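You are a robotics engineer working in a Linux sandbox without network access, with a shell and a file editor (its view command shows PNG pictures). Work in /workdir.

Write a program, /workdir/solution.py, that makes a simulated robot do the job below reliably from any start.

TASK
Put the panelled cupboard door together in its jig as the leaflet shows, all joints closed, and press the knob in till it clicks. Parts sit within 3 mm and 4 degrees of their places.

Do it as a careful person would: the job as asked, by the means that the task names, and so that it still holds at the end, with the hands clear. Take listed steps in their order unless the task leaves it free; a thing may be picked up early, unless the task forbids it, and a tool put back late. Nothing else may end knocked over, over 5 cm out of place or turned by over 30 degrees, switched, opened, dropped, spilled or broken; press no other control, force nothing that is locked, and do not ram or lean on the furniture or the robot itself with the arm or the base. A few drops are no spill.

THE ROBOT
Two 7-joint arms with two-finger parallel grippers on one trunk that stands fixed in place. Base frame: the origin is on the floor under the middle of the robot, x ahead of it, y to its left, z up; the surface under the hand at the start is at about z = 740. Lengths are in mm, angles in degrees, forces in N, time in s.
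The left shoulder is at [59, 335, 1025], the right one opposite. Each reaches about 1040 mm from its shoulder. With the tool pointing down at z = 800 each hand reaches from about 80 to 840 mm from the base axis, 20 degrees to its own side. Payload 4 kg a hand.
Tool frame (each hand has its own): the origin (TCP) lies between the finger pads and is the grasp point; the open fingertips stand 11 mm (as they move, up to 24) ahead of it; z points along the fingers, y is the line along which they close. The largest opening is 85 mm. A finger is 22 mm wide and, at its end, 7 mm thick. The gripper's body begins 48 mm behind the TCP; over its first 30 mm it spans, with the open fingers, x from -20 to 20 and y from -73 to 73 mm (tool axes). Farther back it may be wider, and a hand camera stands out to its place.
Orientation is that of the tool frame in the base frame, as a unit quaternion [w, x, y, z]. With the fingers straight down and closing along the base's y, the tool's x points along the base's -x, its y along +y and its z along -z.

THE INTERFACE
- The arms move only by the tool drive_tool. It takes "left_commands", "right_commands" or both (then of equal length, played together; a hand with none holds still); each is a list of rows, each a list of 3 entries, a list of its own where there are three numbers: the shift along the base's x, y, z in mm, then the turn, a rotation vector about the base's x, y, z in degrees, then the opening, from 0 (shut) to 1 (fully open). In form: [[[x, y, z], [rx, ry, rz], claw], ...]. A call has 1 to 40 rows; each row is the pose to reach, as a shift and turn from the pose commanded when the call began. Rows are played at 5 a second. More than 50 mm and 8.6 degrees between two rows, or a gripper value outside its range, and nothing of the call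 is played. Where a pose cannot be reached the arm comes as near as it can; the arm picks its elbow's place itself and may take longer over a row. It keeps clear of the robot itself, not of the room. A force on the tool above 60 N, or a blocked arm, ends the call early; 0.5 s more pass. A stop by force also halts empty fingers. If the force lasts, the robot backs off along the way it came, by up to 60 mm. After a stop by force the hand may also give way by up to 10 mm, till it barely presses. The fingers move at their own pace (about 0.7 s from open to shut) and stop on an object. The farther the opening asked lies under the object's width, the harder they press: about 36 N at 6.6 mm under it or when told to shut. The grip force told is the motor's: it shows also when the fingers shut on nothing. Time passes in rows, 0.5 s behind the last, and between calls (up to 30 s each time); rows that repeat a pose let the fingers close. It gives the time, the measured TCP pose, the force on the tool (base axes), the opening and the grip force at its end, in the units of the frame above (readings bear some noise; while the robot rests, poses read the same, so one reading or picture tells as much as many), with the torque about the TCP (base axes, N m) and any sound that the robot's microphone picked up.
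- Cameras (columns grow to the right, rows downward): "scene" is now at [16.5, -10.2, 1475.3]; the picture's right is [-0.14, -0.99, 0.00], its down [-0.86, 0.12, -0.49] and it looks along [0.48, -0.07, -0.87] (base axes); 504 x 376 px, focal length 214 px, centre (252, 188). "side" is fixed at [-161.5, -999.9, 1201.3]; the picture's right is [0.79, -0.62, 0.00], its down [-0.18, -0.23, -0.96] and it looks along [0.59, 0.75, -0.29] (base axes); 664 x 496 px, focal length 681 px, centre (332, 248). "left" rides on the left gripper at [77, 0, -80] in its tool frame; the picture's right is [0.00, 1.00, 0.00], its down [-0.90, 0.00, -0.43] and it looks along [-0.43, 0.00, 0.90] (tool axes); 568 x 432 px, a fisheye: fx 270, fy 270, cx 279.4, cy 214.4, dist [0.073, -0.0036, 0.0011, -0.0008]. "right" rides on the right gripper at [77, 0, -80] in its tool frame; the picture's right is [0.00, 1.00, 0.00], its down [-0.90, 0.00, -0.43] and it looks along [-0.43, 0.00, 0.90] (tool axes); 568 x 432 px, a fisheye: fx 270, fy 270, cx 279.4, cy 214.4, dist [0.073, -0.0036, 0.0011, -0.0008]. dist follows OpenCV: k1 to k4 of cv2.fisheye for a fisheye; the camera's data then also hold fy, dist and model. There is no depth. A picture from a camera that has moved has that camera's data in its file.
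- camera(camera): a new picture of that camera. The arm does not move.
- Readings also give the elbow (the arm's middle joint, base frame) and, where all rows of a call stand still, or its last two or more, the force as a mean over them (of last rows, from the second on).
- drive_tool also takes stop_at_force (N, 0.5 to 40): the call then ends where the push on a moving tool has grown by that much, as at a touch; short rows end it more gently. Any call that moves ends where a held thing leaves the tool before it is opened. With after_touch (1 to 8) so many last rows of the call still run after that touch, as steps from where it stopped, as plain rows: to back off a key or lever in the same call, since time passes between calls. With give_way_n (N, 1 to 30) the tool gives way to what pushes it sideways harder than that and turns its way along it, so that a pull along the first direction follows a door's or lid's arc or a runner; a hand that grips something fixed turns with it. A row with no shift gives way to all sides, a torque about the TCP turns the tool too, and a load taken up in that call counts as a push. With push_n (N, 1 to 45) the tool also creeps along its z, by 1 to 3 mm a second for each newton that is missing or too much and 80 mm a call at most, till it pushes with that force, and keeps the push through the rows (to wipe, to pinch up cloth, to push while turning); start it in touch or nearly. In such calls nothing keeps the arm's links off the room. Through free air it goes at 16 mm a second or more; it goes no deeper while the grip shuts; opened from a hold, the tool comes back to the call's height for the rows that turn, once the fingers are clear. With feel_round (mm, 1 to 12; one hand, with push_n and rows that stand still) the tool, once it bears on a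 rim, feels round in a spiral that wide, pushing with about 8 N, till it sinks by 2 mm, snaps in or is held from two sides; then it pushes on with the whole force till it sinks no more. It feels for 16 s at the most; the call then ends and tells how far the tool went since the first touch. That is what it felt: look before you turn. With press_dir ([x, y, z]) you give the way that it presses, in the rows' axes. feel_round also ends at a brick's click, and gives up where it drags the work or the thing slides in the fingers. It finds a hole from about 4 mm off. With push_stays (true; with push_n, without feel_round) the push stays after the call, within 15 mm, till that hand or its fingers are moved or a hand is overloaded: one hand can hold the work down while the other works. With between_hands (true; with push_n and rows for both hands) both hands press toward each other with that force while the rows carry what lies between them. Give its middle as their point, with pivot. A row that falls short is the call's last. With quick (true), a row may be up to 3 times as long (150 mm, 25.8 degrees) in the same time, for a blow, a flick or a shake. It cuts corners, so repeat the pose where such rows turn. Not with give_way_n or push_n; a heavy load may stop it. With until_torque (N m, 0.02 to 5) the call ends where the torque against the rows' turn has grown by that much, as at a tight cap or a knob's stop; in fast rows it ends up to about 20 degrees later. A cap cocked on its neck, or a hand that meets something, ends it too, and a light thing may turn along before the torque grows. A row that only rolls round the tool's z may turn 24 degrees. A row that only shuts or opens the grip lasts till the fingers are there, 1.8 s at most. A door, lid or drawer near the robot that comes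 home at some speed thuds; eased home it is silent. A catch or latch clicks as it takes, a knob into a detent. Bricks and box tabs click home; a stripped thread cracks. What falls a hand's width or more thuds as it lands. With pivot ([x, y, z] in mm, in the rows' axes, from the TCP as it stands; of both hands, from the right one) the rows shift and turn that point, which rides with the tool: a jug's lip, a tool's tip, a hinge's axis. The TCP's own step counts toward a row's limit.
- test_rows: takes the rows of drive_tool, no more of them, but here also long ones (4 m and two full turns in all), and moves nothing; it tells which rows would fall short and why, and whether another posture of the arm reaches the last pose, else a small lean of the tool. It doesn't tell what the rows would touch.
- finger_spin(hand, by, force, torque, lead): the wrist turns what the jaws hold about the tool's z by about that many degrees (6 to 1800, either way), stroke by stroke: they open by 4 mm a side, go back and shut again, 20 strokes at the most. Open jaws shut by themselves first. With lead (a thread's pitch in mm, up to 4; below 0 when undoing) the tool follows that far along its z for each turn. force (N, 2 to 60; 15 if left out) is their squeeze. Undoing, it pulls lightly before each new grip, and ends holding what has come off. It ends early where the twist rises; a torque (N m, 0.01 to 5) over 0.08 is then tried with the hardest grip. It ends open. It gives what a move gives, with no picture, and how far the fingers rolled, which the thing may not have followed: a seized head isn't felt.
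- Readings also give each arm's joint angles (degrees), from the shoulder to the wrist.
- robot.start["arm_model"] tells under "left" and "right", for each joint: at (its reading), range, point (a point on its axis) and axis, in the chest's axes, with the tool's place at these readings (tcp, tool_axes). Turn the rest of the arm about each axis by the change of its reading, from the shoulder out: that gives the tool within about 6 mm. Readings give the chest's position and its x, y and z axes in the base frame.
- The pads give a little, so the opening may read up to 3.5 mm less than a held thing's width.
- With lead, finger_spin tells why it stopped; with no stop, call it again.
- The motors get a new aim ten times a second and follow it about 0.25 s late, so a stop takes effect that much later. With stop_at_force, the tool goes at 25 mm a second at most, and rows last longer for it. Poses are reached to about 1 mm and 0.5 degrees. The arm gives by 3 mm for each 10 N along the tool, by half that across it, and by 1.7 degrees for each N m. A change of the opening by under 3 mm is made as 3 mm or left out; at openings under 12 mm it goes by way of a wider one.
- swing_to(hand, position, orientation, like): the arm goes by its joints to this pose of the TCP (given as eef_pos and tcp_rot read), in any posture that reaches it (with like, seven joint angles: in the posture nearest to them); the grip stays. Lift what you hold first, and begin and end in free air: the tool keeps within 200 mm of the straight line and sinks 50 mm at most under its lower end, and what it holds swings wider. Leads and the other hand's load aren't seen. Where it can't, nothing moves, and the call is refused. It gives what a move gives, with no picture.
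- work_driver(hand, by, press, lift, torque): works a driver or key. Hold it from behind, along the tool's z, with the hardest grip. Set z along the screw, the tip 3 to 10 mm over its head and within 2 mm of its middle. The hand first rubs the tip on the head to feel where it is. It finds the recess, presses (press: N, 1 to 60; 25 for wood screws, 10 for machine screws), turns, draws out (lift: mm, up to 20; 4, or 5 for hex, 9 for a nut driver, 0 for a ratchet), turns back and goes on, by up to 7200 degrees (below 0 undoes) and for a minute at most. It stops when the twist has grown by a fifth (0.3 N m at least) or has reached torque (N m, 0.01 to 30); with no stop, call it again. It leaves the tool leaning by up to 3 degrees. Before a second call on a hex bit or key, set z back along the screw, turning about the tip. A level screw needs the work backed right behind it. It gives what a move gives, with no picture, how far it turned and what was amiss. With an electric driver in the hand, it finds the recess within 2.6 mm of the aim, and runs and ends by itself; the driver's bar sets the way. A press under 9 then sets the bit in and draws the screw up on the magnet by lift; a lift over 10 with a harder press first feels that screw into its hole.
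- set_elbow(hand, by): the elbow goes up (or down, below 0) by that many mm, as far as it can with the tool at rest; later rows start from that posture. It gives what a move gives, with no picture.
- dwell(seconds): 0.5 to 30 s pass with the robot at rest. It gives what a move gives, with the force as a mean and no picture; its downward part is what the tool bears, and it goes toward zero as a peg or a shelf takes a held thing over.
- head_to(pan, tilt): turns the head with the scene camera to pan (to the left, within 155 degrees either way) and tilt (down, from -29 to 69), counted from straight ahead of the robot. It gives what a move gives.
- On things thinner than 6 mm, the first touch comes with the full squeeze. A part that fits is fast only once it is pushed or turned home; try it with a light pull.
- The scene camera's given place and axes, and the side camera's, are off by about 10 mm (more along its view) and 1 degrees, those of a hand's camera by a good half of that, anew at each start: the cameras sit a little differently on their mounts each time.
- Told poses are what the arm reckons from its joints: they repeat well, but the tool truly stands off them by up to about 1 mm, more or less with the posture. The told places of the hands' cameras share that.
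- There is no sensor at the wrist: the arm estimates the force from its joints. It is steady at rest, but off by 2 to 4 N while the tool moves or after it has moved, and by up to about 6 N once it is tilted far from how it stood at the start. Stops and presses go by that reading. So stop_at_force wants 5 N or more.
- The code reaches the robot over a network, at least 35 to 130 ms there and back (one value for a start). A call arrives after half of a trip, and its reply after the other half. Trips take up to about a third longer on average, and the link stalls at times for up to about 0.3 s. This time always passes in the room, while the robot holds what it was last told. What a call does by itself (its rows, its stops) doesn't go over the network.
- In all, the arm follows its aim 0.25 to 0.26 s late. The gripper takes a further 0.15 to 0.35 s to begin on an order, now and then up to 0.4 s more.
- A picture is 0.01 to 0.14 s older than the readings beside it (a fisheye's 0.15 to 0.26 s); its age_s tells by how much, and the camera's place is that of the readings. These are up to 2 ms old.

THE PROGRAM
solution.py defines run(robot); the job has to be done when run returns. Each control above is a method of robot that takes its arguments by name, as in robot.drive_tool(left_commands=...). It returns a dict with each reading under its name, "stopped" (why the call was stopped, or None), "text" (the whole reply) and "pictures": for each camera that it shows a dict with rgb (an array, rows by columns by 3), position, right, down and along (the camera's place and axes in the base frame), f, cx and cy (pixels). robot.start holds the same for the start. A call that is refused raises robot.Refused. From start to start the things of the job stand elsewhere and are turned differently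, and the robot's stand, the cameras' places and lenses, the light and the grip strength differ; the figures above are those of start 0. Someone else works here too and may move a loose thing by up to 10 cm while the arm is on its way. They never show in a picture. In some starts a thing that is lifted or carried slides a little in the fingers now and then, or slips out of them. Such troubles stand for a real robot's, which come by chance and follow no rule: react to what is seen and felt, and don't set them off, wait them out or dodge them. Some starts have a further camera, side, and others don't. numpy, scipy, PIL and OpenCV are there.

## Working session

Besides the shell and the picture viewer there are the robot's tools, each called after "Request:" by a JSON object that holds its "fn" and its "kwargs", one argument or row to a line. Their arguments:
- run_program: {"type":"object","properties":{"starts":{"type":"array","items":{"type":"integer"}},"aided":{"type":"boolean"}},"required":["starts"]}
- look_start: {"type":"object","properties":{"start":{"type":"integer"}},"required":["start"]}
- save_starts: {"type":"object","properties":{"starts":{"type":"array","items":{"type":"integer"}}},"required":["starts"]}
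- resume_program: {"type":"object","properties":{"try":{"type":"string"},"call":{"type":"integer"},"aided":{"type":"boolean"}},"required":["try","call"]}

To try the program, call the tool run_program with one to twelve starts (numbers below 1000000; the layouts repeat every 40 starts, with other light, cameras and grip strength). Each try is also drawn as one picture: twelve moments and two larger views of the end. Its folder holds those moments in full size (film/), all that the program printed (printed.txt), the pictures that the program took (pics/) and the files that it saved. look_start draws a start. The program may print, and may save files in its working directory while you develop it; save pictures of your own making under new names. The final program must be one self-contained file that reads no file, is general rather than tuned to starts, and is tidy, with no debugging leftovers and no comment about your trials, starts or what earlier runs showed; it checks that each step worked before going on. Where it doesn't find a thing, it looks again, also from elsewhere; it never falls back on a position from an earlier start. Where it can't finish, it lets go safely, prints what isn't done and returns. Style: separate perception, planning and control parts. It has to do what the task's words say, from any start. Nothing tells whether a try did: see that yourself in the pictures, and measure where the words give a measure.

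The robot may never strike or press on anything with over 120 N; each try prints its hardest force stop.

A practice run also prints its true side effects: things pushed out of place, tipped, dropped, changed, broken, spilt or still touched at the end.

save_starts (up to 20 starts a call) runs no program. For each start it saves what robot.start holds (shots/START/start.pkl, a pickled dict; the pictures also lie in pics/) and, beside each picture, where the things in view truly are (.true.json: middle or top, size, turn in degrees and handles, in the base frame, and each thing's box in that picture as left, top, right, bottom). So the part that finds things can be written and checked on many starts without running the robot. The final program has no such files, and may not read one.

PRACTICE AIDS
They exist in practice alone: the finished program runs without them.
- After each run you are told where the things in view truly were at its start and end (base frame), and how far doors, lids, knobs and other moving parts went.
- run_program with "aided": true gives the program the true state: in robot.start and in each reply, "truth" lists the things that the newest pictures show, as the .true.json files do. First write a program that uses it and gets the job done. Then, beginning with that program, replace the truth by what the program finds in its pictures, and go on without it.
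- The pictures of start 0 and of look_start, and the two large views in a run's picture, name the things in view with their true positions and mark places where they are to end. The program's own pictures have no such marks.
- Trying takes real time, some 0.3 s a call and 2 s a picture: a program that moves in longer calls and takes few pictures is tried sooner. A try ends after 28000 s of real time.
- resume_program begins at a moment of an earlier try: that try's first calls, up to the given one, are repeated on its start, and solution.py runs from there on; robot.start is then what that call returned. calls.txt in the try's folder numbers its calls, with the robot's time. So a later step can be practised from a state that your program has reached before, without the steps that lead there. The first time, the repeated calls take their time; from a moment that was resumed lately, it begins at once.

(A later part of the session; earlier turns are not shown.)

View /tmp/a.png

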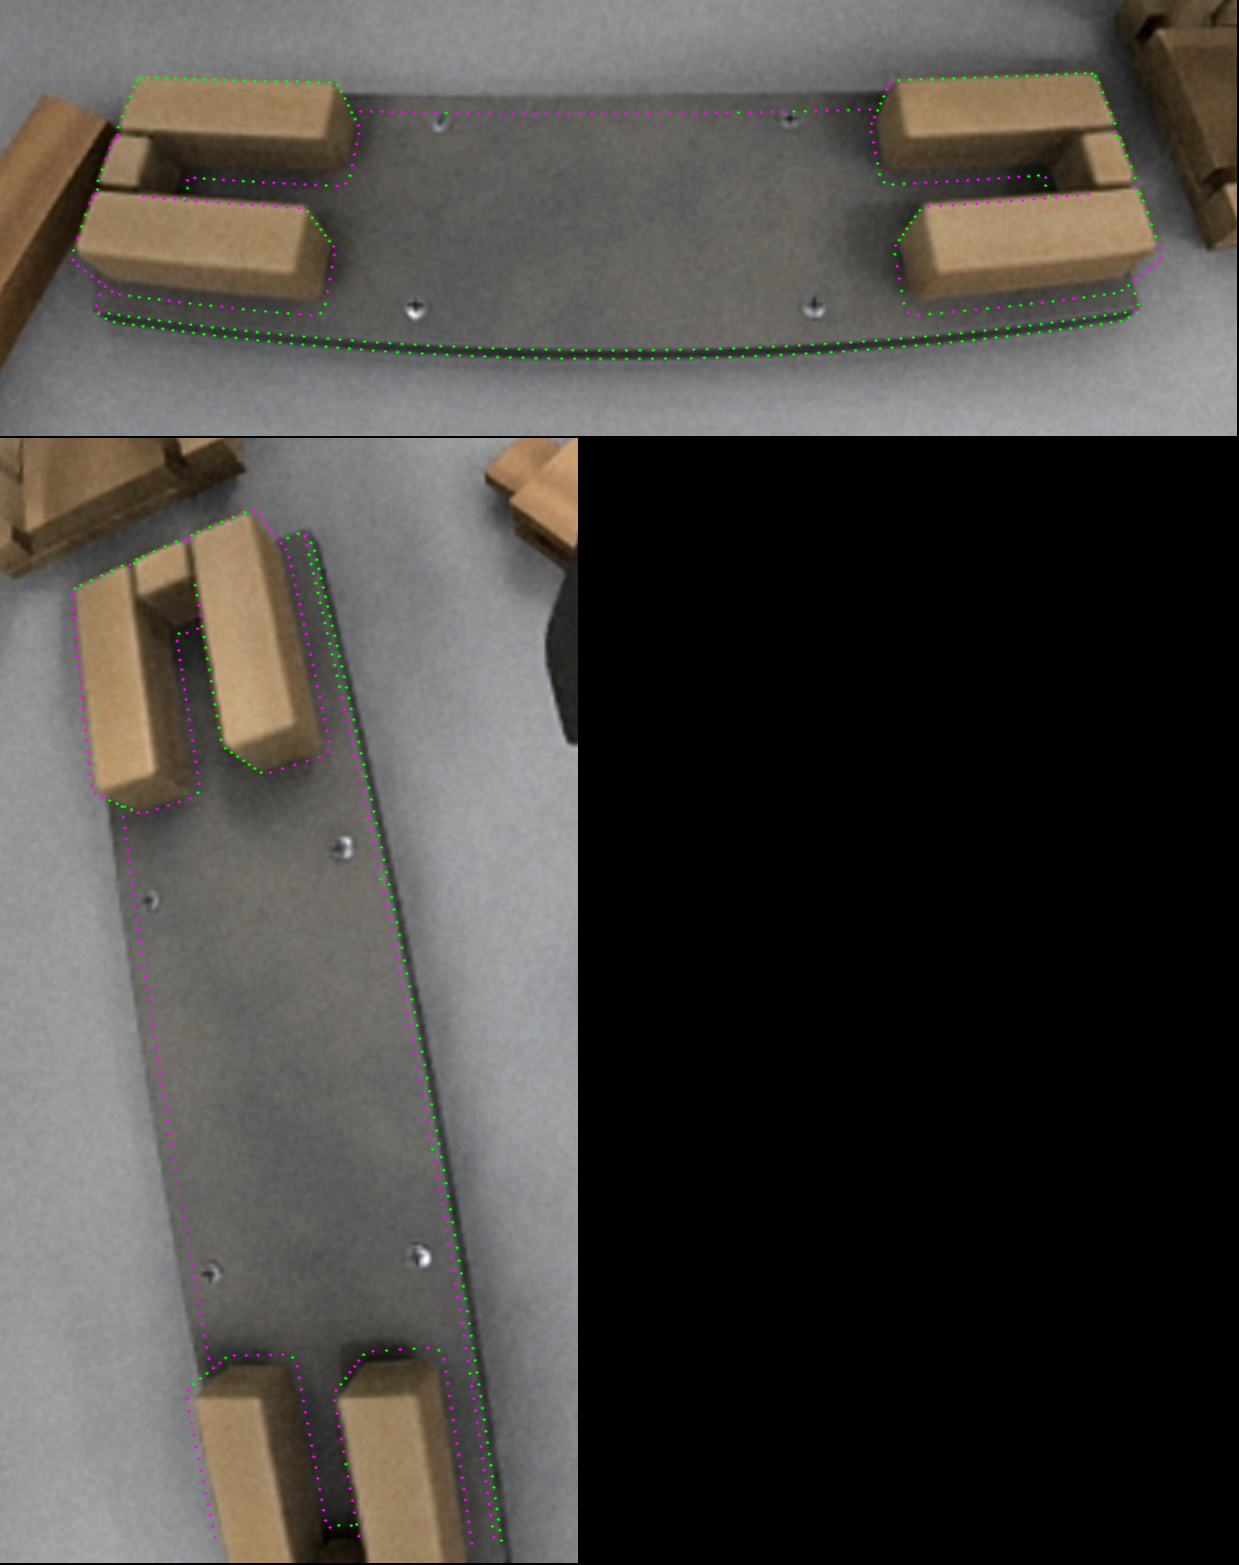

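```bash
cd /workdir; ls; ls src dev runs; cat src/p1_geometry.py
```

```text
dev
pics
runs
shots
solution.py
src
start0
dev:
base.py
dbg.py
geo.py
mont.py
survey0.py

runs:
002_start1
004_start0
005_start0
006_start0
007_start0
008_start0
008_start1
008_start10
008_start13
008_start27
008_start33

src:
p1_geometry.py
p2_perception.py
"""Assemble the panelled cupboard door in its jig and press the knob in.

Sections: geometry and models, perception, planning, control, the job.
Lengths are in mm, angles in degrees, forces in N.  Poses are 4 x 4 matrices.
"""
import itertools
from functools import lru_cache

import cv2
import numpy as np
from scipy import ndimage
from scipy.spatial import ConvexHull
from scipy.spatial.transform import Rotation

# =============================================================================
# Geometry and models
# =============================================================================

X, Y, Z = np.eye(3)


class Trouble(Exception):
    """A step did not work out."""


def unit(v):
    v = np.asarray(v, float)
    return v / (np.linalg.norm(v, axis=-1, keepdims=True) + 1e-12)


def pose(rotation, position=(0, 0, 0)):
    T = np.eye(4)
    T[:3, :3], T[:3, 3] = rotation, position
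    return T


def frame(x, z, position=(0, 0, 0)):
    """The pose with this z axis whose x axis comes nearest to the given one."""
    z = unit(z)
    y = unit(np.cross(z, x))
    return pose(np.column_stack([np.cross(y, z), y, z]), position)


def shift(vector):
    return pose(np.eye(3), vector)


def twist(six):
    return pose(Rotation.from_rotvec(np.array(six[3:], float), degrees=True).as_matrix(), six[:3])


def turn(axis, angle):
    return twist(np.r_[0, 0, 0, unit(axis) * angle])


def inv(T):
    return pose(T[:3, :3].T, -T[:3, :3].T @ T[:3, 3])


def apply(T, points):
    return np.asarray(points, float) @ T[:3, :3].T + T[:3, 3]


def about(point, T):
    """The rotation T carried out about a point."""
    return shift(point) @ T @ shift(-np.asarray(point))


def step_between(A, B):
    """Shift and rotation vector (base axes) that take pose A to pose B."""
    return B[:3, 3] - A[:3, 3], Rotation.from_matrix(B[:3, :3] @ A[:3, :3].T).as_rotvec(degrees=True)


def distance(A, B):
    """How far two poses are apart, as (mm, degrees)."""
    return tuple(float(np.linalg.norm(v)) for v in step_between(A, B))


def between(A, B, shares):
    """Poses along the straight way from A to B."""
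    move, spin = step_between(A, B)
    shares = np.asarray(shares, float)[:, None]
    poses = np.tile(np.eye(4), (len(shares), 1, 1))
    poses[:, :3, :3] = Rotation.from_rotvec(shares * spin, degrees=True).as_matrix() @ A[:3, :3]
    poses[:, :3, 3] = A[:3, 3] + shares * move
    return poses


def along_path(path, step, angle):
    """The poses of a path, at most so far apart, without its first."""
    pieces = []
    for A, B in zip(path, path[1:]):
        length, swing = distance(A, B)
        count = max(1, int(np.ceil(max(length / step, swing / angle))))
        pieces.append(between(A, B, np.arange(1, count + 1) / count))
    return np.concatenate(pieces)


class Solid:
    """A convex piece of a thing."""

    def __init__(self, vertices, material="wood"):
        self.vertices, self.material = np.asarray(vertices, float), material
        self.hull = ConvexHull(self.vertices)
        self.planes = np.unique(self.hull.equations.round(6), axis=0)

    def edges(self):
        """Each edge as its two ends and the normals of its two faces."""
        normals = self.hull.equations[:, :3]
        for i, (corners, neighbours) in enumerate(zip(self.hull.simplices, self.hull.neighbors)):
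            for k, j in enumerate(neighbours):
                if j > i and normals[i] @ normals[j] < 0.9999:
                    yield (*self.vertices[np.delete(corners, k)], normals[i], normals[j])

    def holds(self, points):
        return (points @ self.planes[:, :3].T + self.planes[:, 3]).max(1) < 0

    def hides(self, points, eye, margin=0.0):
        """Which of the points lie behind this solid as seen from the eye."""
        here = points @ self.planes[:, :3].T + self.planes[:, 3] - margin
        there = self.planes[:, :3] @ eye + self.planes[:, 3] - margin
        share = here / (here - there + 1e-9)
        enters = np.where(here > 0, np.where(there > 0, 2, share), 0).max(1)
        leaves = np.where((there > 0) & (here <= 0), share, 1).min(1)
        return enters < leaves


def block(xs, ys, zs, chamfer=0.0, material="wood"):
    corners = np.array(list(itertools.product(xs, ys, zs)), float)
    inward = np.sign(corners.mean(0) - corners) * chamfer
    return Solid(np.concatenate([corners + inward * (1 - axis) for axis in (X, Y, Z)]), material)


def turned(profile):
    """A solid of revolution about x, from (x, radius) pairs."""
    angles = np.radians(np.arange(0, 360, 15))
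    return Solid([(x, r * np.cos(a), r * np.sin(a)) for x, r in profile for a in angles])


def span(half, middle=0.0):
    return middle - half, middle + half


class Shape:
    """Solids for seeing a thing, and boxes (low corner, high corner) for keeping clear of it."""

    def __init__(self, solids, boxes=None, spacing=4.0, rings=(), has_edges=True):
        self.solids = solids
        if boxes is None:
            boxes = [(s.vertices.min(0), s.vertices.max(0)) for s in solids]
        self.boxes = np.array(boxes, float)
        self.radius = max(np.linalg.norm(s.vertices, axis=1).max() for s in solids)
        self.skin = np.concatenate([box_skin(low, high, 9.0) for low, high in self.boxes])
        if has_edges:
            rows = [self.sample(solid, spacing) for solid in solids] + list(rings)
            self.points, self.tangents, self.left, self.right = np.concatenate(rows).transpose(1, 0, 2)
            bend = (self.left * self.right).sum(1)
            self.creases = (bend < 0.3) | (bend > 0.99999)

    def sample(self, solid, spacing):
        """Points on the outer edges of a solid, with their tangents and face normals."""
        rows = []
        for a, b, left, right in solid.edges():
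            length = np.linalg.norm(b - a)
            count = max(1, round(length / spacing)) if length > 1.5 else 0
            rows += [(a + (b - a) * (k + 0.5) / count, unit(b - a), left, right) for k in range(count)]
        rows = np.array(rows)
        point, left, right = rows[:, 0], rows[:, 2], rows[:, 3]
        keep = np.ones(len(rows), bool)
        for other in self.solids:
            if other is not solid and other.material == solid.material:
                for probe in (unit(left - right), unit(right - left), left, right):
                    keep &= ~other.holds(point + 0.3 * probe - 0.02 * (left + right))
        return rows[keep]


def box_skin(low, high, spacing):
    """Points that cover the surface of a box."""
    axes = [np.linspace(a, b, int(np.ceil((b - a) / spacing)) + 1) for a, b in zip(low, high)]
    points = np.stack(np.meshgrid(*axes), -1).reshape(-1, 3)
    return points[(np.isclose(points, low) | np.isclose(points, high)).any(1)]


def ring(centre, radius, up):
    """Edge samples round the mouth of a hole that is bored along z."""
    angles = np.radians(np.arange(0, 360, 18))
    return np.array([(np.add(centre, radius * np.array([np.cos(a), np.sin(a), 0])),
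                      (-np.sin(a), np.cos(a), 0), up, up) for a in angles], float)


class Body:
    """A thing of some shape at some pose."""

    def __init__(self, kind, T, shape=None):
        self.kind, self.T = kind, T
        self.shape = shape or SHAPES[kind]

    @property
    def position(self):
        return self.T[:3, 3]

    def at(self, T):
        return Body(self.kind, T, self.shape)


# Stiles and rails have x along their length, y across it toward the groove, z through their
# thickness.  A panel has x across, y upward.  The knob has x from its head toward its pin.
WIDTH, THICKNESS = 36.0, 20.0
STILE_LENGTH, RAIL_LENGTH, RAIL_PITCH = 300.0, 110.0, 132.0
GROOVE_WIDTH, GROOVE_DEPTH = 7.2, 6.0
TENON_LENGTH, TENON_WIDTH, TENON_THICKNESS = 18.0, 24.0, 6.4
PANEL_WIDTH, PANEL_HEIGHT, PANEL_EDGE = 106.0, 121.0, 6.0
HOLE_PLACE, HOLE_RADIUS = np.array([68.0, 0.0, THICKNESS / 2]), 3.8
HEAD_RADIUS, COLLAR, PIN_TIP = 14.5, 20.0, 30.0
PLATE, CHEEK = 10.0, 30.0
RACK_FLOOR, RACK_TOP, RACK_PITCH = 8.0, 23.0, 70.0


def grooved_bar(length, grooves):
    xs, edge = span(length / 2), WIDTH / 2
    core = (-edge + GROOVE_DEPTH * (grooves > 1), edge - GROOVE_DEPTH * (grooves > 0))
    return [block(xs, span(edge), (GROOVE_WIDTH / 2, THICKNESS / 2)),
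            block(xs, span(edge), (-THICKNESS / 2, -GROOVE_WIDTH / 2)),
            block(xs, core, span(GROOVE_WIDTH / 2))]


def stile_shape(grooves, drilled=False):
    half = np.array([STILE_LENGTH, WIDTH, THICKNESS]) / 2
    return Shape(grooved_bar(STILE_LENGTH, grooves), [(-half, half)], 5.0,
                 [ring(HOLE_PLACE, HOLE_RADIUS, Z)] * drilled)


def rail_shape(grooves):
    half = np.array([RAIL_LENGTH, WIDTH, THICKNESS]) / 2
    tenons = np.array([half[0] + TENON_LENGTH, TENON_WIDTH / 2, TENON_THICKNESS / 2])
    ends = [block(xs, span(tenons[1]), span(tenons[2]), 0.7)
            for xs in ((half[0] - 1, tenons[0]), (-tenons[0], 1 - half[0]))]
    return Shape(grooved_bar(RAIL_LENGTH, grooves) + ends, [(-half, half), (-tenons, tenons)], 3.0)


def panel_shape():
    return Shape([block(span(PANEL_WIDTH / 2), span(PANEL_HEIGHT / 2), span(PANEL_EDGE / 2), 1.0),
                  block(span(35), span(42.5), span(7), 2.0)])


def knob_shape():
    return Shape([turned([(-12, 8), (-8, 13), (2, HEAD_RADIUS), (7, 7)]), turned([(6, 6.5), (12, 6.5)]),
                  turned([(12, 6.5), (17, 10), (COLLAR, 10)]),
                  turned([(COLLAR - 1, 3.5), (PIN_TIP - 1, 3.5), (PIN_TIP, 2.6)])], spacing=2.0)


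def jig_shape():
    """The jig has its origin on the bench, under the middle of the door, and y along the door."""
    solids, zs = [block(span(42), span(174), (0, PLATE), 0.0, "steel")], (PLATE, PLATE + CHEEK)
    for end in (-1, 1):
        solids.append(block(span(10.4), span(9, 159.5 * end), zs, 2.0))
        solids += [block(span(12.5, 23 * side), span(39.2, 129.3 * end), zs, 2.0) for side in (-1, 1)]
    return Shape(solids)


def rack_shape():
    slot = RACK_PITCH / 2
    parts = [span(56), span(slot - 3.6), (slot + 3.6, 56), (-56, -slot - 3.6)]
    heights = [(0, RACK_FLOOR)] + [(RACK_FLOOR, RACK_TOP)] * 3
    return Shape([block(xs, span(61), zs) for xs, zs in zip(parts, heights)])


def obstacle(kind, T, xs, ys, zs):
    return Body(kind, T, Shape([block(xs, ys, zs)], has_edges=False))


def make_shapes():
    return {"stile": stile_shape(0), "plain stile": stile_shape(1), "drilled stile": stile_shape(1, True),
            "rail": rail_shape(0), "end rail": rail_shape(1), "middle rail": rail_shape(2),
            "panel": panel_shape(), "knob": knob_shape(), "jig": jig_shape(), "rack": rack_shape()}


SHAPES = make_shapes()

FULL_GAP = 85.0
CAMERA = frame(Y, (-0.43, 0, 0.90), (77, 0, -80))
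DOWN = frame(-X, -Z)


def fingertip(gap):
    """How far the fingertips stand ahead of the TCP: the linkage moves them out as it shuts."""
    return np.sqrt(57.5 ** 2 - (gap / 2 - 5.5) ** 2) - 33.0


def finger_boxes(gap):
    tip, inner, boxes = fingertip(gap), gap / 2, []
    for half_x, (y0, y1), (z0, z1) in (
            (11, (inner, inner + 7.5), (tip - 7, tip)),
            (11, (inner, inner + 11), (tip - 20, tip - 7)),
            (11, (inner, inner + 14), (tip - 39, tip - 20)),
            (17, (inner, inner + 33), (tip - 60, tip - 39)),
            (20, (min(inner, 14), 58 + gap * 0.18), (-108, tip - 60))):
        boxes += [((-half_x, y0, z0), (half_x, y1, z1)), ((-half_x, -y1, z0), (half_x, -y0, z1))]
    return boxes


PALM_BOXES = [((-32, -38, -100), (32, 38, -70)), ((-38, -38, -200), (38, 38, -100)),
              ((-60, -22, -130), (-30, 22, -80)), ((30, -46, -195), (84, 46, -125))]
LENS_BOX = ((38, -22, -128), (102, 22, -76))


@lru_cache(maxsize=None)
def hand_shape(gap, own_view=False):
    """The gripper in its tool frame; a hand's own camera does not see its housing."""
    boxes = finger_boxes(gap) + PALM_BOXES[:3]
    if not own_view:
        boxes += [PALM_BOXES[3], LENS_BOX, ((-44, -44, -350), (44, 44, -200))]
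    return Shape([block(*zip(low, high)) for low, high in boxes], has_edges=False)
```

```bash
cd /workdir; cat src/p2_perception.py
```

```text
# =============================================================================
# Perception
# =============================================================================

class Lens:
    """What is learnt about one hand camera: how it sits on its mount, and its colour cast."""

    def __init__(self):
        self.mount = np.zeros(6)
        self.gains = np.ones(3, np.float32)


class View:
    """One picture of a hand camera, with the hands that stood in it."""

    def __init__(self, picture, lens, hands):
        self.lens, self.hands = lens, hands
        self.raw = np.asarray(picture["rgb"])
        self.told = frame(picture["right"], picture["along"], picture["position"])
        self.focal = np.array([picture["f"], picture.get("fy", picture["f"])], float)
        self.centre = np.array([picture["cx"], picture["cy"]], float)
        self.dist = np.array(picture["dist"], float)
        self.offset = np.zeros(6)

    @property
    def T(self):
        return self.told @ twist(self.lens.mount) @ twist(self.offset)

    def colours(self, blur=0.6):
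        return cv2.GaussianBlur(self.raw.astype(np.float32) * self.lens.gains, (0, 0), blur)

    def pixels(self, local):
        """Where points, given in the camera's frame, show in the fisheye picture."""
        radius = np.hypot(local[..., 0], local[..., 1]) + 1e-9
        angle = np.arctan2(radius, local[..., 2])
        bent = angle * np.polyval(np.r_[self.dist[::-1], 1], np.minimum(angle, 1.4) ** 2)
        return self.centre + self.focal * local[..., :2] * (bent / radius)[..., None]

    def project(self, points):
        return self.pixels(apply(inv(self.T), points))

    def covers(self, pixels, border=5):
        height, width = self.raw.shape[:2]
        inside = (pixels > border).all(-1) & (pixels < (width - border, height - border)).all(-1)
        return inside & (np.linalg.norm((pixels - self.centre) / self.focal, axis=-1) < 1.12)

    def sees(self, points, bodies=(), own=None):
        """Which points are in the picture with neither a hand nor one of the bodies before them."""
        seen = self.covers(self.project(points))
        for body in list(self.hands) + list(bodies):
            margin = 2.5 if body.kind == "hand" else 0.0 if body is own else 0.4
            seen[seen] = ~hidden(points[seen], self.T[:3, 3], body, margin)
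        return seen


def hidden(points, eye, body, margin):
    """Which points lie behind the body as seen from the eye."""
    to_body = inv(body.T)
    points, eye = apply(to_body, points), apply(to_body, eye)
    rays = points - eye
    nearest = eye + rays * np.clip(-(rays @ eye) / (rays * rays).sum(1), 0, 1)[:, None]
    open_rays = np.flatnonzero(np.linalg.norm(nearest, axis=1) < body.shape.radius + 2 * margin)
    result = np.zeros(len(points), bool)
    for solid in body.shape.solids:
        if not len(open_rays):
            break
        behind = solid.hides(points[open_rays], eye, margin)
        result[open_rays[behind]] = True
        open_rays = open_rays[~behind]
    return result


def lookup(image, pixels):
    """The image's values at pixel places of any array shape."""
    flat = pixels.reshape(-1, 2).astype(np.float32)
    padded = np.pad(flat, ((0, -len(flat) % 1024), (0, 0))).reshape(-1, 1024, 2)
    values = cv2.remap(image, padded, None, cv2.INTER_LINEAR, borderMode=cv2.BORDER_REPLICATE)
    return values.reshape((-1,) + image.shape[2:])[:len(flat)].reshape(pixels.shape[:-1] + image.shape[2:])


def warmth(rgb):
    """0 on the grey bench, 1 on any wood."""
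    return np.clip(((rgb[..., 0] - rgb[..., 2]) / (rgb.sum(-1) + 24) - 0.04) / 0.11, 0, 1)


def redness(rgb):
    """Hue of a warm colour: about 0.2 for yellow, 0.5 for oak and ash, 0.8 for walnut."""
    return (rgb[..., 0] - rgb[..., 1]) / np.maximum(rgb[..., 0] - rgb[..., 2], 6)


# ---- Fitting the models' edges to pictures ----------------------------------

class Free:
    """Bodies that a fit may move as one, with their spread along and about a frame's axes."""

    def __init__(self, bodies, spread, axes=None):
        self.bodies = [bodies] if isinstance(bodies, Body) else list(bodies)
        self.axes = shift(self.bodies[0].position) if axes is None else axes
        self.spread = np.array(spread, float)
        self.starts = [body.T for body in self.bodies]
        self.value = np.zeros(6)
        self.match = self.count = 0
        self.error = self.spread

    def set(self, value):
        self.value = value
        motion = self.axes @ twist(value) @ inv(self.axes)
        for body, start in zip(self.bodies, self.starts):
            body.T = motion @ start


class Edges:
    """The visible edge points of one body in one view, and how the picture changes across them."""

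    STEP = 0.5

    def __init__(self, view, colours, body, scene, reach):
        shape, to_camera = body.shape, inv(view.T)
        sight = unit(apply(inv(body.T), view.T[:3, 3]) - shape.points)
        facing = np.sort([(shape.left * sight).sum(1), (shape.right * sight).sum(1)], axis=0)
        outline = facing[0] < 0
        pick = np.flatnonzero((facing[1] > 0) & (outline | shape.creases & (facing[0] > 0.12)))
        outward = unit(shape.left + shape.right)
        probes = apply(body.T, shape.points[pick] + 0.15 * outward[pick])
        pick = pick[view.sees(probes, [b for b in scene if b is not body] + [body], body)]
        self.points, self.outline = apply(body.T, shape.points[pick]), outline[pick]
        self.local = apply(to_camera, self.points)
        self.rotation = to_camera[:3, :3]
        self.pixels = view.pixels(self.local)
        slope = np.stack([view.pixels(self.local + 0.1 * axis) - self.pixels for axis in np.eye(3)], -1) / 0.1
        turned_axes = (self.rotation @ body.T[:3, :3]).T
        tangents = np.einsum("nij,nj->ni", slope, shape.tangents[pick] @ turned_axes)
        self.weight = np.clip(np.linalg.norm(tangents, axis=1) / 1.2, 0.05, 1)
        tangents = unit(tangents)
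        normals = tangents[:, ::-1] * (1, -1)
        outside = np.einsum("nij,nj->ni", slope, outward[pick] @ turned_axes)
        self.normals = normals * np.where((normals * outside).sum(1) < 0, -1, 1)[:, None]
        self.gradient = np.einsum("ni,nij->nj", self.normals, slope)
        self.offsets = np.arange(-reach, reach + 0.01, self.STEP)
        self.strength = np.zeros((0, len(self.offsets)))
        if len(pick):
            self.measure(colours, tangents)

    def measure(self, colours, tangents):
        offsets = np.r_[self.offsets[0] - self.STEP, self.offsets, self.offsets[-1] + self.STEP]
        places = (self.pixels[:, None, None] + offsets[None, :, None, None] * self.normals[:, None, None]
                  + np.arange(-2, 3)[None, None, :, None] * tangents[:, None, None])
        rgb = lookup(colours, places).mean(2)
        grey, tint, warm = rgb.mean(-1), rgb[..., 0] - rgb[..., 2], warmth(rgb)
        change = np.hypot(grey[:, 2:] - grey[:, :-2], tint[:, 2:] - tint[:, :-2])
        self.strength = change / (ndimage.uniform_filter1d(grey, 9, axis=1)[:, 1:-1] + 25)
        self.leaves_wood = (warm[:, :-2] - warm[:, 2:]) * self.outline[:, None]

    def by_body(self, free):
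        """Pixels that each point moves along its normal for each of the body's six freedoms."""
        gradient = self.gradient @ self.rotation @ free.axes[:3, :3]
        arm = apply(inv(free.axes), self.points) - free.value[:3]
        return np.hstack([gradient, np.radians(np.cross(arm, gradient))])

    def by_camera(self):
        return -np.hstack([self.gradient, np.radians(np.cross(self.local, self.gradient))])

    def evidence(self):
        """How much each place along each normal looks like the edge that is sought."""
        return np.minimum(self.strength / 0.10, 1) + np.clip(self.leaves_wood / 0.25, -0.7, 1)

    def peaks(self):
        """Sub-pixel places and strengths of the edges along each normal."""
        before, here, after = self.strength[:, :-2], self.strength[:, 1:-1], self.strength[:, 2:]
        is_peak = (here > before) & (here >= after) & (here > 0.022) & (self.leaves_wood[:, 1:-1] > -0.12)
        places = self.offsets[1:-1] + self.STEP * 0.5 * (before - after) / np.minimum(before - 2 * here + after, -1e-9)
        return np.where(is_peak, places, 99.0), np.where(is_peak, np.minimum(here / 0.08, 1.5), 0.0)


def best_move(edge_sets, slopes, spread, reach):
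    """Search widely for the motion that lays the most edge points on edges of the pictures."""
    evidence = np.concatenate([e.evidence() * e.weight[:, None] for e in edge_sets]).astype(np.float32)
    slopes = np.concatenate(slopes)
    if len(slopes) < 8:
        return np.zeros(6)
    thin = slice(None, None, len(slopes) // 500 + 1)
    evidence, slopes = evidence[thin], slopes[thin]
    rows, random = np.arange(len(slopes)), np.random.default_rng(0)
    best = np.zeros((1, 6))
    for scale, blur in ((1.0, 2.0), (0.4, 1.4), (0.16, 0.9), (0.06, 0.5)):
        soft = np.pad(ndimage.gaussian_filter1d(evidence, blur / Edges.STEP, axis=1), ((0, 0), (1, 1)))
        tried = np.repeat(best, 2400 // len(best), axis=0)
        tried = np.concatenate([best, tried + random.normal(size=tried.shape) * spread * scale])
        columns = np.clip(np.rint((tried @ slopes.T + reach) / Edges.STEP) + 1, 0, soft.shape[1] - 1)
        score = soft[rows, columns.astype(int)].mean(1) * (1 - 0.008 * ((tried / spread) ** 2).sum(1))
        best = tried[np.argsort(-score)[:24]]
    return best[0]


def search(views, free, scene, reach=16):
    """Bring a body from a rough pose near enough for a fit."""
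    sets = [Edges(view, view.colours(), body, scene, reach) for view in views for body in free.bodies]
    sets = [e for e in sets if len(e.points)]
    if sets:
        free.set(free.value + best_move(sets, [e.by_body(free) for e in sets], free.spread, reach))


def search_camera(view, bodies, scene, spread, reach=16):
    """Move a view's camera so that the bodies lie on their edges."""
    sets = [e for e in (Edges(view, view.colours(), body, scene, reach) for body in bodies) if len(e.points)]
    if sets:
        view.offset = view.offset + best_move(sets, [e.by_camera() for e in sets], np.array(spread), reach)


ARM_SPREAD = np.array([0.5, 0.5, 0.5, 0.12, 0.12, 0.12])
MOUNT_SPREAD = np.array([6.0, 6.0, 9.0, 1.0, 1.0, 1.0])


def fit(views, frees, scene, lenses=(), windows=(2.5, 1.5, 1.0)):
    """Adjust bodies, camera places and perhaps camera mounts till models and pictures agree.

    Each free body learns the share of its edge points that found an edge, their number, and
    the likely error of its pose.
    """
    spreads = np.concatenate([f.spread for f in frees] + [ARM_SPREAD] * len(views) + [MOUNT_SPREAD] * len(lenses))
    colours = [view.colours() for view in views]
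    for window in windows:
        slopes, places, strengths, weights, owners = [], [], [], [], []
        for v, view in enumerate(views):
            for f, free in enumerate(frees):
                for body in free.bodies:
                    edges = Edges(view, colours[v], body, scene, np.ceil(2 * window + 1))
                    if not len(edges.points):
                        continue
                    slope = np.zeros((len(edges.points), len(spreads) // 6, 6))
                    slope[:, f], slope[:, len(frees) + v] = edges.by_body(free), edges.by_camera()
                    if view.lens in lenses:
                        slope[:, len(frees) + len(views) + lenses.index(view.lens)] = edges.by_camera()
                    place, strength = edges.peaks()
                    slopes.append(slope.reshape(len(slope), -1))
                    places.append(place)
                    strengths.append(strength)
                    weights.append(edges.weight * np.where(edges.outline, 1.0, 0.5))
                    owners.append(np.full(len(slope), f))
        if not slopes:
            return
        slopes, places, strengths, weights, owners = map(np.concatenate, (slopes, places, strengths, weights, owners))
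        values = np.concatenate([f.value for f in frees] + [v.offset for v in views] + [c.mount for c in lenses])
        change, rows = np.zeros(len(values)), np.arange(len(slopes))
        for width in window * np.array([1.0, 0.8, 0.6, 0.5, 0.4]):
            misses = places - (slopes @ change)[:, None]
            chosen = (strengths / (1 + (misses / width) ** 2) ** 2).argmax(1)
            miss = misses[rows, chosen]
            trust = weights * np.minimum(strengths[rows, chosen], 1) / (1 + (miss / width) ** 2) ** 2 / 0.6 ** 2
            stiffness = slopes.T @ (slopes * trust[:, None]) + np.diag(spreads ** -2)
            change += np.linalg.solve(stiffness, slopes.T @ (trust * miss) - (values + change) / spreads ** 2)
        values = (values + change).reshape(-1, 6)
        errors = np.sqrt(np.diag(np.linalg.inv(stiffness))).reshape(-1, 6)
        for f, free in enumerate(frees):
            free.set(values[f])
            mine = owners == f
            free.count, free.error = int(mine.sum()), errors[f]
            free.match = float((weights * (np.abs(miss) < 0.9))[mine].sum() / (weights[mine].sum() + 1e-9))
        for view, value in zip(views, values[len(frees):]):
            view.offset = value
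        for lens, value in zip(lenses, values[len(frees) + len(views):]):
            lens.mount = value


# ---- Finding things on the bench ---------------------------------------------

CELL = 2.0
MAP_X, MAP_Y = np.arange(230, 1010, CELL), np.arange(-680, 640, CELL)


def level_points(height):
    xs, ys = np.meshgrid(MAP_X, MAP_Y, indexing="ij")
    return np.stack([xs, ys, np.full(xs.shape, float(height))], -1)


def level_colours(view, height):
    """The picture laid on a level plane, and where it shows that plane."""
    points = level_points(height)
    coarse = points[::4, ::4]
    seen = view.sees(coarse.reshape(-1, 3)).reshape(coarse.shape[:2])
    seen = ndimage.binary_erosion(seen, border_value=1).repeat(4, 0).repeat(4, 1)[:len(MAP_X), :len(MAP_Y)]
    steep = np.linalg.norm(points[..., :2] - view.T[:2, 3], axis=-1) < 1.9 * (view.T[2, 3] - height)
    return lookup(view.colours(0.8), view.project(points)), seen & steep


def balance(lens, views, height):
    """Set a camera's gains so that the bench, which fills most of its pictures, comes out grey."""
    samples = []
    for view in views:
        rgb, seen = level_colours(view, height)
        samples.append(rgb[seen & (np.abs(MAP_Y) < 330) & (np.abs(MAP_X - 600) < 220)[:, None]])
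    samples = np.concatenate(samples)
    cast = np.median(samples / (samples.mean(1, keepdims=True) + 1), axis=0)
    lens.gains = (lens.gains * cast.mean() / cast).astype(np.float32)


class Slice:
    """What all views agree on at one height: wood shows only where it truly fills that level."""

    def __init__(self, views, height):
        layers = [level_colours(view, height) for view in views]
        rgb, seen = (np.array(part) for part in zip(*layers))
        self.seen = seen.any(0)
        warm = np.where(seen, warmth(rgb), 2.0)
        self.warm = np.where(self.seen, warm.min(0), 0).astype(np.float32)
        self.rgb = (rgb * seen[..., None]).sum(0) / np.maximum(seen.sum(0), 1)[..., None]
        hue = redness(self.rgb)
        self.oak = (self.warm * np.clip((0.20 - np.abs(hue - 0.46)) / 0.05, 0, 1)).astype(np.float32)
        self.walnut = (self.warm * np.clip((hue - 0.58) / 0.05, 0, 1)).astype(np.float32)


def stencil(rectangles, rim, yaw):
    """A kernel that scores 1 where the rectangles (xs, ys) are filled and their rim is empty."""
    size = int((max(np.hypot(np.abs(xs).max(), np.abs(ys).max()) for xs, ys in rectangles) + rim) / CELL) + 2
    grid = np.stack(np.meshgrid(*[np.arange(-size, size + 1) * CELL] * 2, indexing="ij"), -1)
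    local = grid @ turn(Z, yaw)[:2, :2]
    outside = np.min([np.maximum(np.abs(local[..., 0] - np.mean(xs)) - np.ptp(xs) / 2,
                                 np.abs(local[..., 1] - np.mean(ys)) - np.ptp(ys) / 2) for xs, ys in rectangles], 0)
    inner = np.clip(-outside / CELL, 0, 1)
    outer = np.clip(outside / CELL - 0.5, 0, 1) * (outside < rim)
    return (inner / inner.sum() - outer / outer.sum()).astype(np.float32)


def best_matches(image, rectangles, yaws, count=1, rim=12.0, apart=25.0, least=0.4):
    """The places on a map that fit an outline best, as (score, pose on the floor)."""
    scores = np.array([cv2.filter2D(image, -1, stencil(rectangles, rim, yaw), borderType=cv2.BORDER_CONSTANT)
                       for yaw in yaws])
    best, found, places = scores.max(0), [], level_points(0)
    while len(found) < count and best.max() > least:
        cell = np.unravel_index(best.argmax(), best.shape)
        T = shift(places[cell]) @ turn(Z, yaws[scores[(slice(None), *cell)].argmax()])
        found.append((float(best[cell]), T))
        best[footprint(T, rectangles, apart)] = 0
    return found


def footprint(T, rectangles, margin):
    """The map's cells within a margin of rectangles that lie at this pose."""
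    local = apply(inv(T), level_points(T[2, 3]))
    return np.any([(np.abs(local[..., 0] - np.mean(xs)) < np.ptp(xs) / 2 + margin)
                   & (np.abs(local[..., 1] - np.mean(ys)) < np.ptp(ys) / 2 + margin) for xs, ys in rectangles], 0)


def outline(shape, first=0):
    return [((low[0], high[0]), (low[1], high[1])) for low, high in shape.boxes[first:]]


def find_jig(views, bench):
    """A rough pose of the jig from views whose cameras are not yet calibrated."""
    layers = [level_colours(view, bench + PLATE + CHEEK - 6) for view in views]
    wood = sum(warmth(rgb) * seen for rgb, seen in layers) / np.maximum(sum(seen for _, seen in layers), 1)
    found = best_matches(wood.astype(np.float32), outline(SHAPES["jig"], 1), np.arange(-24, 25, 3.0), rim=20, least=0.3)
    return Body("jig", shift(Z * bench) @ found[0][1]) if found else None


def calibrate(views, jig, lenses):
    """Learn the cameras' mounts and the jig's pose from views of the jig from many sides."""
    free = Free(jig, [8, 8, 4, 0.1, 0.1, 2])
    for spread in ([6, 6, 8, 0.7, 0.7, 1.5], [2, 2, 3, 0.3, 0.3, 0.5]):
        for view in views:
            search_camera(view, [jig], [jig], spread)
        fit(views, [free], [jig], lenses, (2.5,))
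        for view in views:
            view.offset = np.zeros(6)
    fit(views, [free], [jig], lenses)
    return free.match
```

```bash
cd /workdir; cat dev/dbg.py; cat /tmp/t.py; cat dev/survey0.py; cat dev/base.py; nproc; free -g
```

```text
import pickle,time,glob,os
for _f in sorted(glob.glob('/workdir/src/p[1-4]*.py')): exec(open(_f).read())
np.set_printoptions(precision=2,suppress=True,linewidth=170)
def qpose(rep,h):
    q=rep[h+'_tcp_rot']; return pose(Rotation.from_quat([q[1],q[2],q[3],q[0]]).as_matrix(),rep[h+'_eef_pos'])
def mkview(pic,rep,h,lenses):
    hands=[Body('hand',qpose(rep,k),hand_shape(min(85,round(rep[k+'_finger_gap'])),k==h)) for k in ('left','right')]
    return View(pic,lenses[h],hands)
def overlay(view,bodies,scene,sc=3,crop=True,pad=25,gain=1.4,rot=True):
    im=np.clip(view.raw*view.lens.gains*gain,0,255).astype(np.uint8)
    im=cv2.resize(im,None,fx=sc,fy=sc,interpolation=cv2.INTER_CUBIC); allp=[]
    for b in bodies:
        e=Edges(view,view.colours(),b,scene,3)
        if not len(e.points): continue
        pl,st=e.peaks(); m=np.abs(pl).min(1); allp.append(e.pixels)
        for p,mm in zip(e.pixels,m):
            cv2.circle(im,tuple(np.round(((p+0.5)*sc-0.5)*16).astype(int)),14,(0,255,0) if mm<0.9 else (255,0,255),-1,cv2.LINE_AA,4)
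    if crop and allp:
        p=np.concatenate(allp); lo=np.maximum((p.min(0)-pad)*sc,0).astype(int); hi=((p.max(0)+pad)*sc).astype(int)
        im=im[lo[1]:hi[1],lo[0]:hi[0]]
    return im[::-1,::-1] if rot else im
def sheet(f,ims,W=1600):
    rows=[];cur=[]
    for i in ims:
        if i.ndim==2: i=np.repeat((np.clip(i,0,1)*255).astype(np.uint8)[...,None],3,2)
        i=np.clip(i,0,255).astype(np.uint8)[:,:W]
        if sum(c.shape[1]+2 for c in cur)+i.shape[1]>W and cur: rows.append(cur);cur=[]
        cur.append(i)
    rows.append(cur); out=[]
    for r in rows:
        h=max(i.shape[0] for i in r); a=np.concatenate([np.pad(i,((0,h+2-i.shape[0]),(0,2),(0,0))) for i in r],1); out.append(a)
    w=max(a.shape[1] for a in out)
    cv2.imwrite(f,np.concatenate([np.pad(a,((0,0),(0,w-a.shape[1]),(0,0))) for a in out],0)[:,:,::-1])
def load_survey(s):
    start,out=pickle.load(open(f'/workdir/runs/008_start{s}/views.pkl','rb'))
    L={'left':Lens(),'right':Lens()}
    V=[(tag,h,mkview(pic,rep,h,L)) for tag,h,rep,pic,_ in out]
    return start,L,V
exec(open('/workdir/dev/dbg.py').read())
for s in (0,10,27,13,33,1):
    t=time.time(); start,L,V=load_survey(s)
    sv=[v for t_,h,v in V if t_=='survey']
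    for h in L: balance(L[h],[v for v in sv if v.lens is L[h]],740)
    jig=find_jig(sv,740); p0=jig.position.copy()
    cv=[v for t_,h,v in V if t_=='calib']
    m=calibrate(cv+[sv[2],sv[3],sv[6],sv[7]],jig,list(L.values()))
    print(s,p0,jig.position,Rotation.from_matrix(jig.T[:3,:3]).as_rotvec(degrees=True),round(m,2),L['left'].mount,L['right'].mount,L['left'].gains,round(time.time()-t,1))
    if s==0: sheet('/tmp/a.png',[overlay(v,[jig],[jig],3) for v in (cv[5],cv[7])])
def run(robot):
    import json
    L=Arm(robot,'left'); Rr=Arm(robot,'right')
    pan=[t['centre'] for t in robot.start['truth'] if 'panel' in t['name']]
    jx=round((min(p[0] for p in pan)-13)/50)*50+13; jy=pan[0][1]+275
    out=[]
    def shot(A,tag):
        rep=A.go(hold=1); pic=robot.camera(camera=A.n)
        out.append((tag,A.n,{k:v for k,v in rep.items() if k!='text'},pic['pictures'][A.n],pic.get('truth')))
        print(tag,A.n,A.p.round(),rep[A.n+'_eef_pos'],rep[A.n+'_joint angles'])
    Rr.go([420,-380,1050],DOWN)
    for A,s in ((L,1),(Rr,-1)):
        for c,t in (([380,370*s,1110],0),([620,330*s,1080],-5),([600,60*s,1060],-12),([370,90*s,1110],0)):
            A.look_from(c,ry(t)@DOWN); shot(A,'survey')
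        J=np.array([jx,jy,770.])
        for yaw,tilt,d,a in ((0,-15,250,10),(-50,-25,240,15),(-100,-20,230,-15),(-160,25,250,20),(-70,-5,270,20)):
            R=rz(-yaw*s)@ry(tilt if yaw>-150 else tilt)@DOWN
            if yaw==-100: R=ry(-25)@rx(-15*s)@rz(-yaw*s)@DOWN
            if yaw==-50: R=rx(-35*s)@ry(-15)@rz(-yaw*s)@DOWN
            if yaw==-70: R=ry(-40)@rx(-10*s)@rz(-yaw*s)@DOWN
            v=R@np.array([-np.sin(np.radians(abs(a))),0,np.cos(np.radians(a))])
            A.look_from(J-v*d,R); shot(A,'calib')
        A.go([420,380*s,1050],DOWN)
    pickle.dump((robot.start,out),open('views.pkl','wb'))
import numpy as np, cv2, pickle
from scipy.spatial.transform import Rotation as Rot
DOWN=np.array([[-1,0,0],[0,1,0],[0,0,-1.]])
def rx(a): return Rot.from_euler('x',a,degrees=True).as_matrix()
def ry(a): return Rot.from_euler('y',a,degrees=True).as_matrix()
def rz(a): return Rot.from_euler('z',a,degrees=True).as_matrix()
def q2R(q): return Rot.from_quat([q[1],q[2],q[3],q[0]]).as_matrix()
def R2q(R):
    q=Rot.from_matrix(R).as_quat(); return [q[3],q[0],q[1],q[2]]
class Arm:
    def __init__(s,robot,name):
        s.r=robot; s.n=name; s.last=robot.start; s.sync(robot.start); s.claw=1.0
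    def sync(s,rep):
        s.p=np.array(rep[s.n+'_eef_pos'],float); s.R=q2R(rep[s.n+'_tcp_rot'])
    def go(s,p=None,R=None,claw=None,step=40,ast=8,hold=0,**kw):
        p=s.p if p is None else np.array(p,float); R=s.R if R is None else R
        if claw is not None: s.claw=claw
        d=p-s.p; rv=Rot.from_matrix(R@s.R.T).as_rotvec(degrees=True)
        n=max(1,int(np.ceil(max(np.linalg.norm(d)/step,np.linalg.norm(rv)/ast))))
        rows=[[list(map(float,d*k/n)),list(map(float,rv*k/n)),s.claw] for k in range(1,n+1)]
        rows+=[rows[-1]]*hold
        rep=s.r.drive_tool(**{s.n+'_commands':rows},**kw)
        s.last=rep
        if rep['stopped']: print('STOP',rep['stopped']); s.sync(rep)
        else: s.p=p; s.R=R
        return rep
    def look_from(s,c,R):
        return s.go(np.array(c,float)-R@np.array([77,0,-80.]),R)
N=[0]
def snap(robot,cam,tag=''):
    rep=robot.camera(camera=cam); N[0]+=1
    pickle.dump(rep,open(f'snap_{N[0]:02d}_{tag}.pkl','wb')); return rep
2
               total        used        free      shared  buff/cache   available
Mem:               3           0           3           0           0           3
Swap:              0           0           0
```

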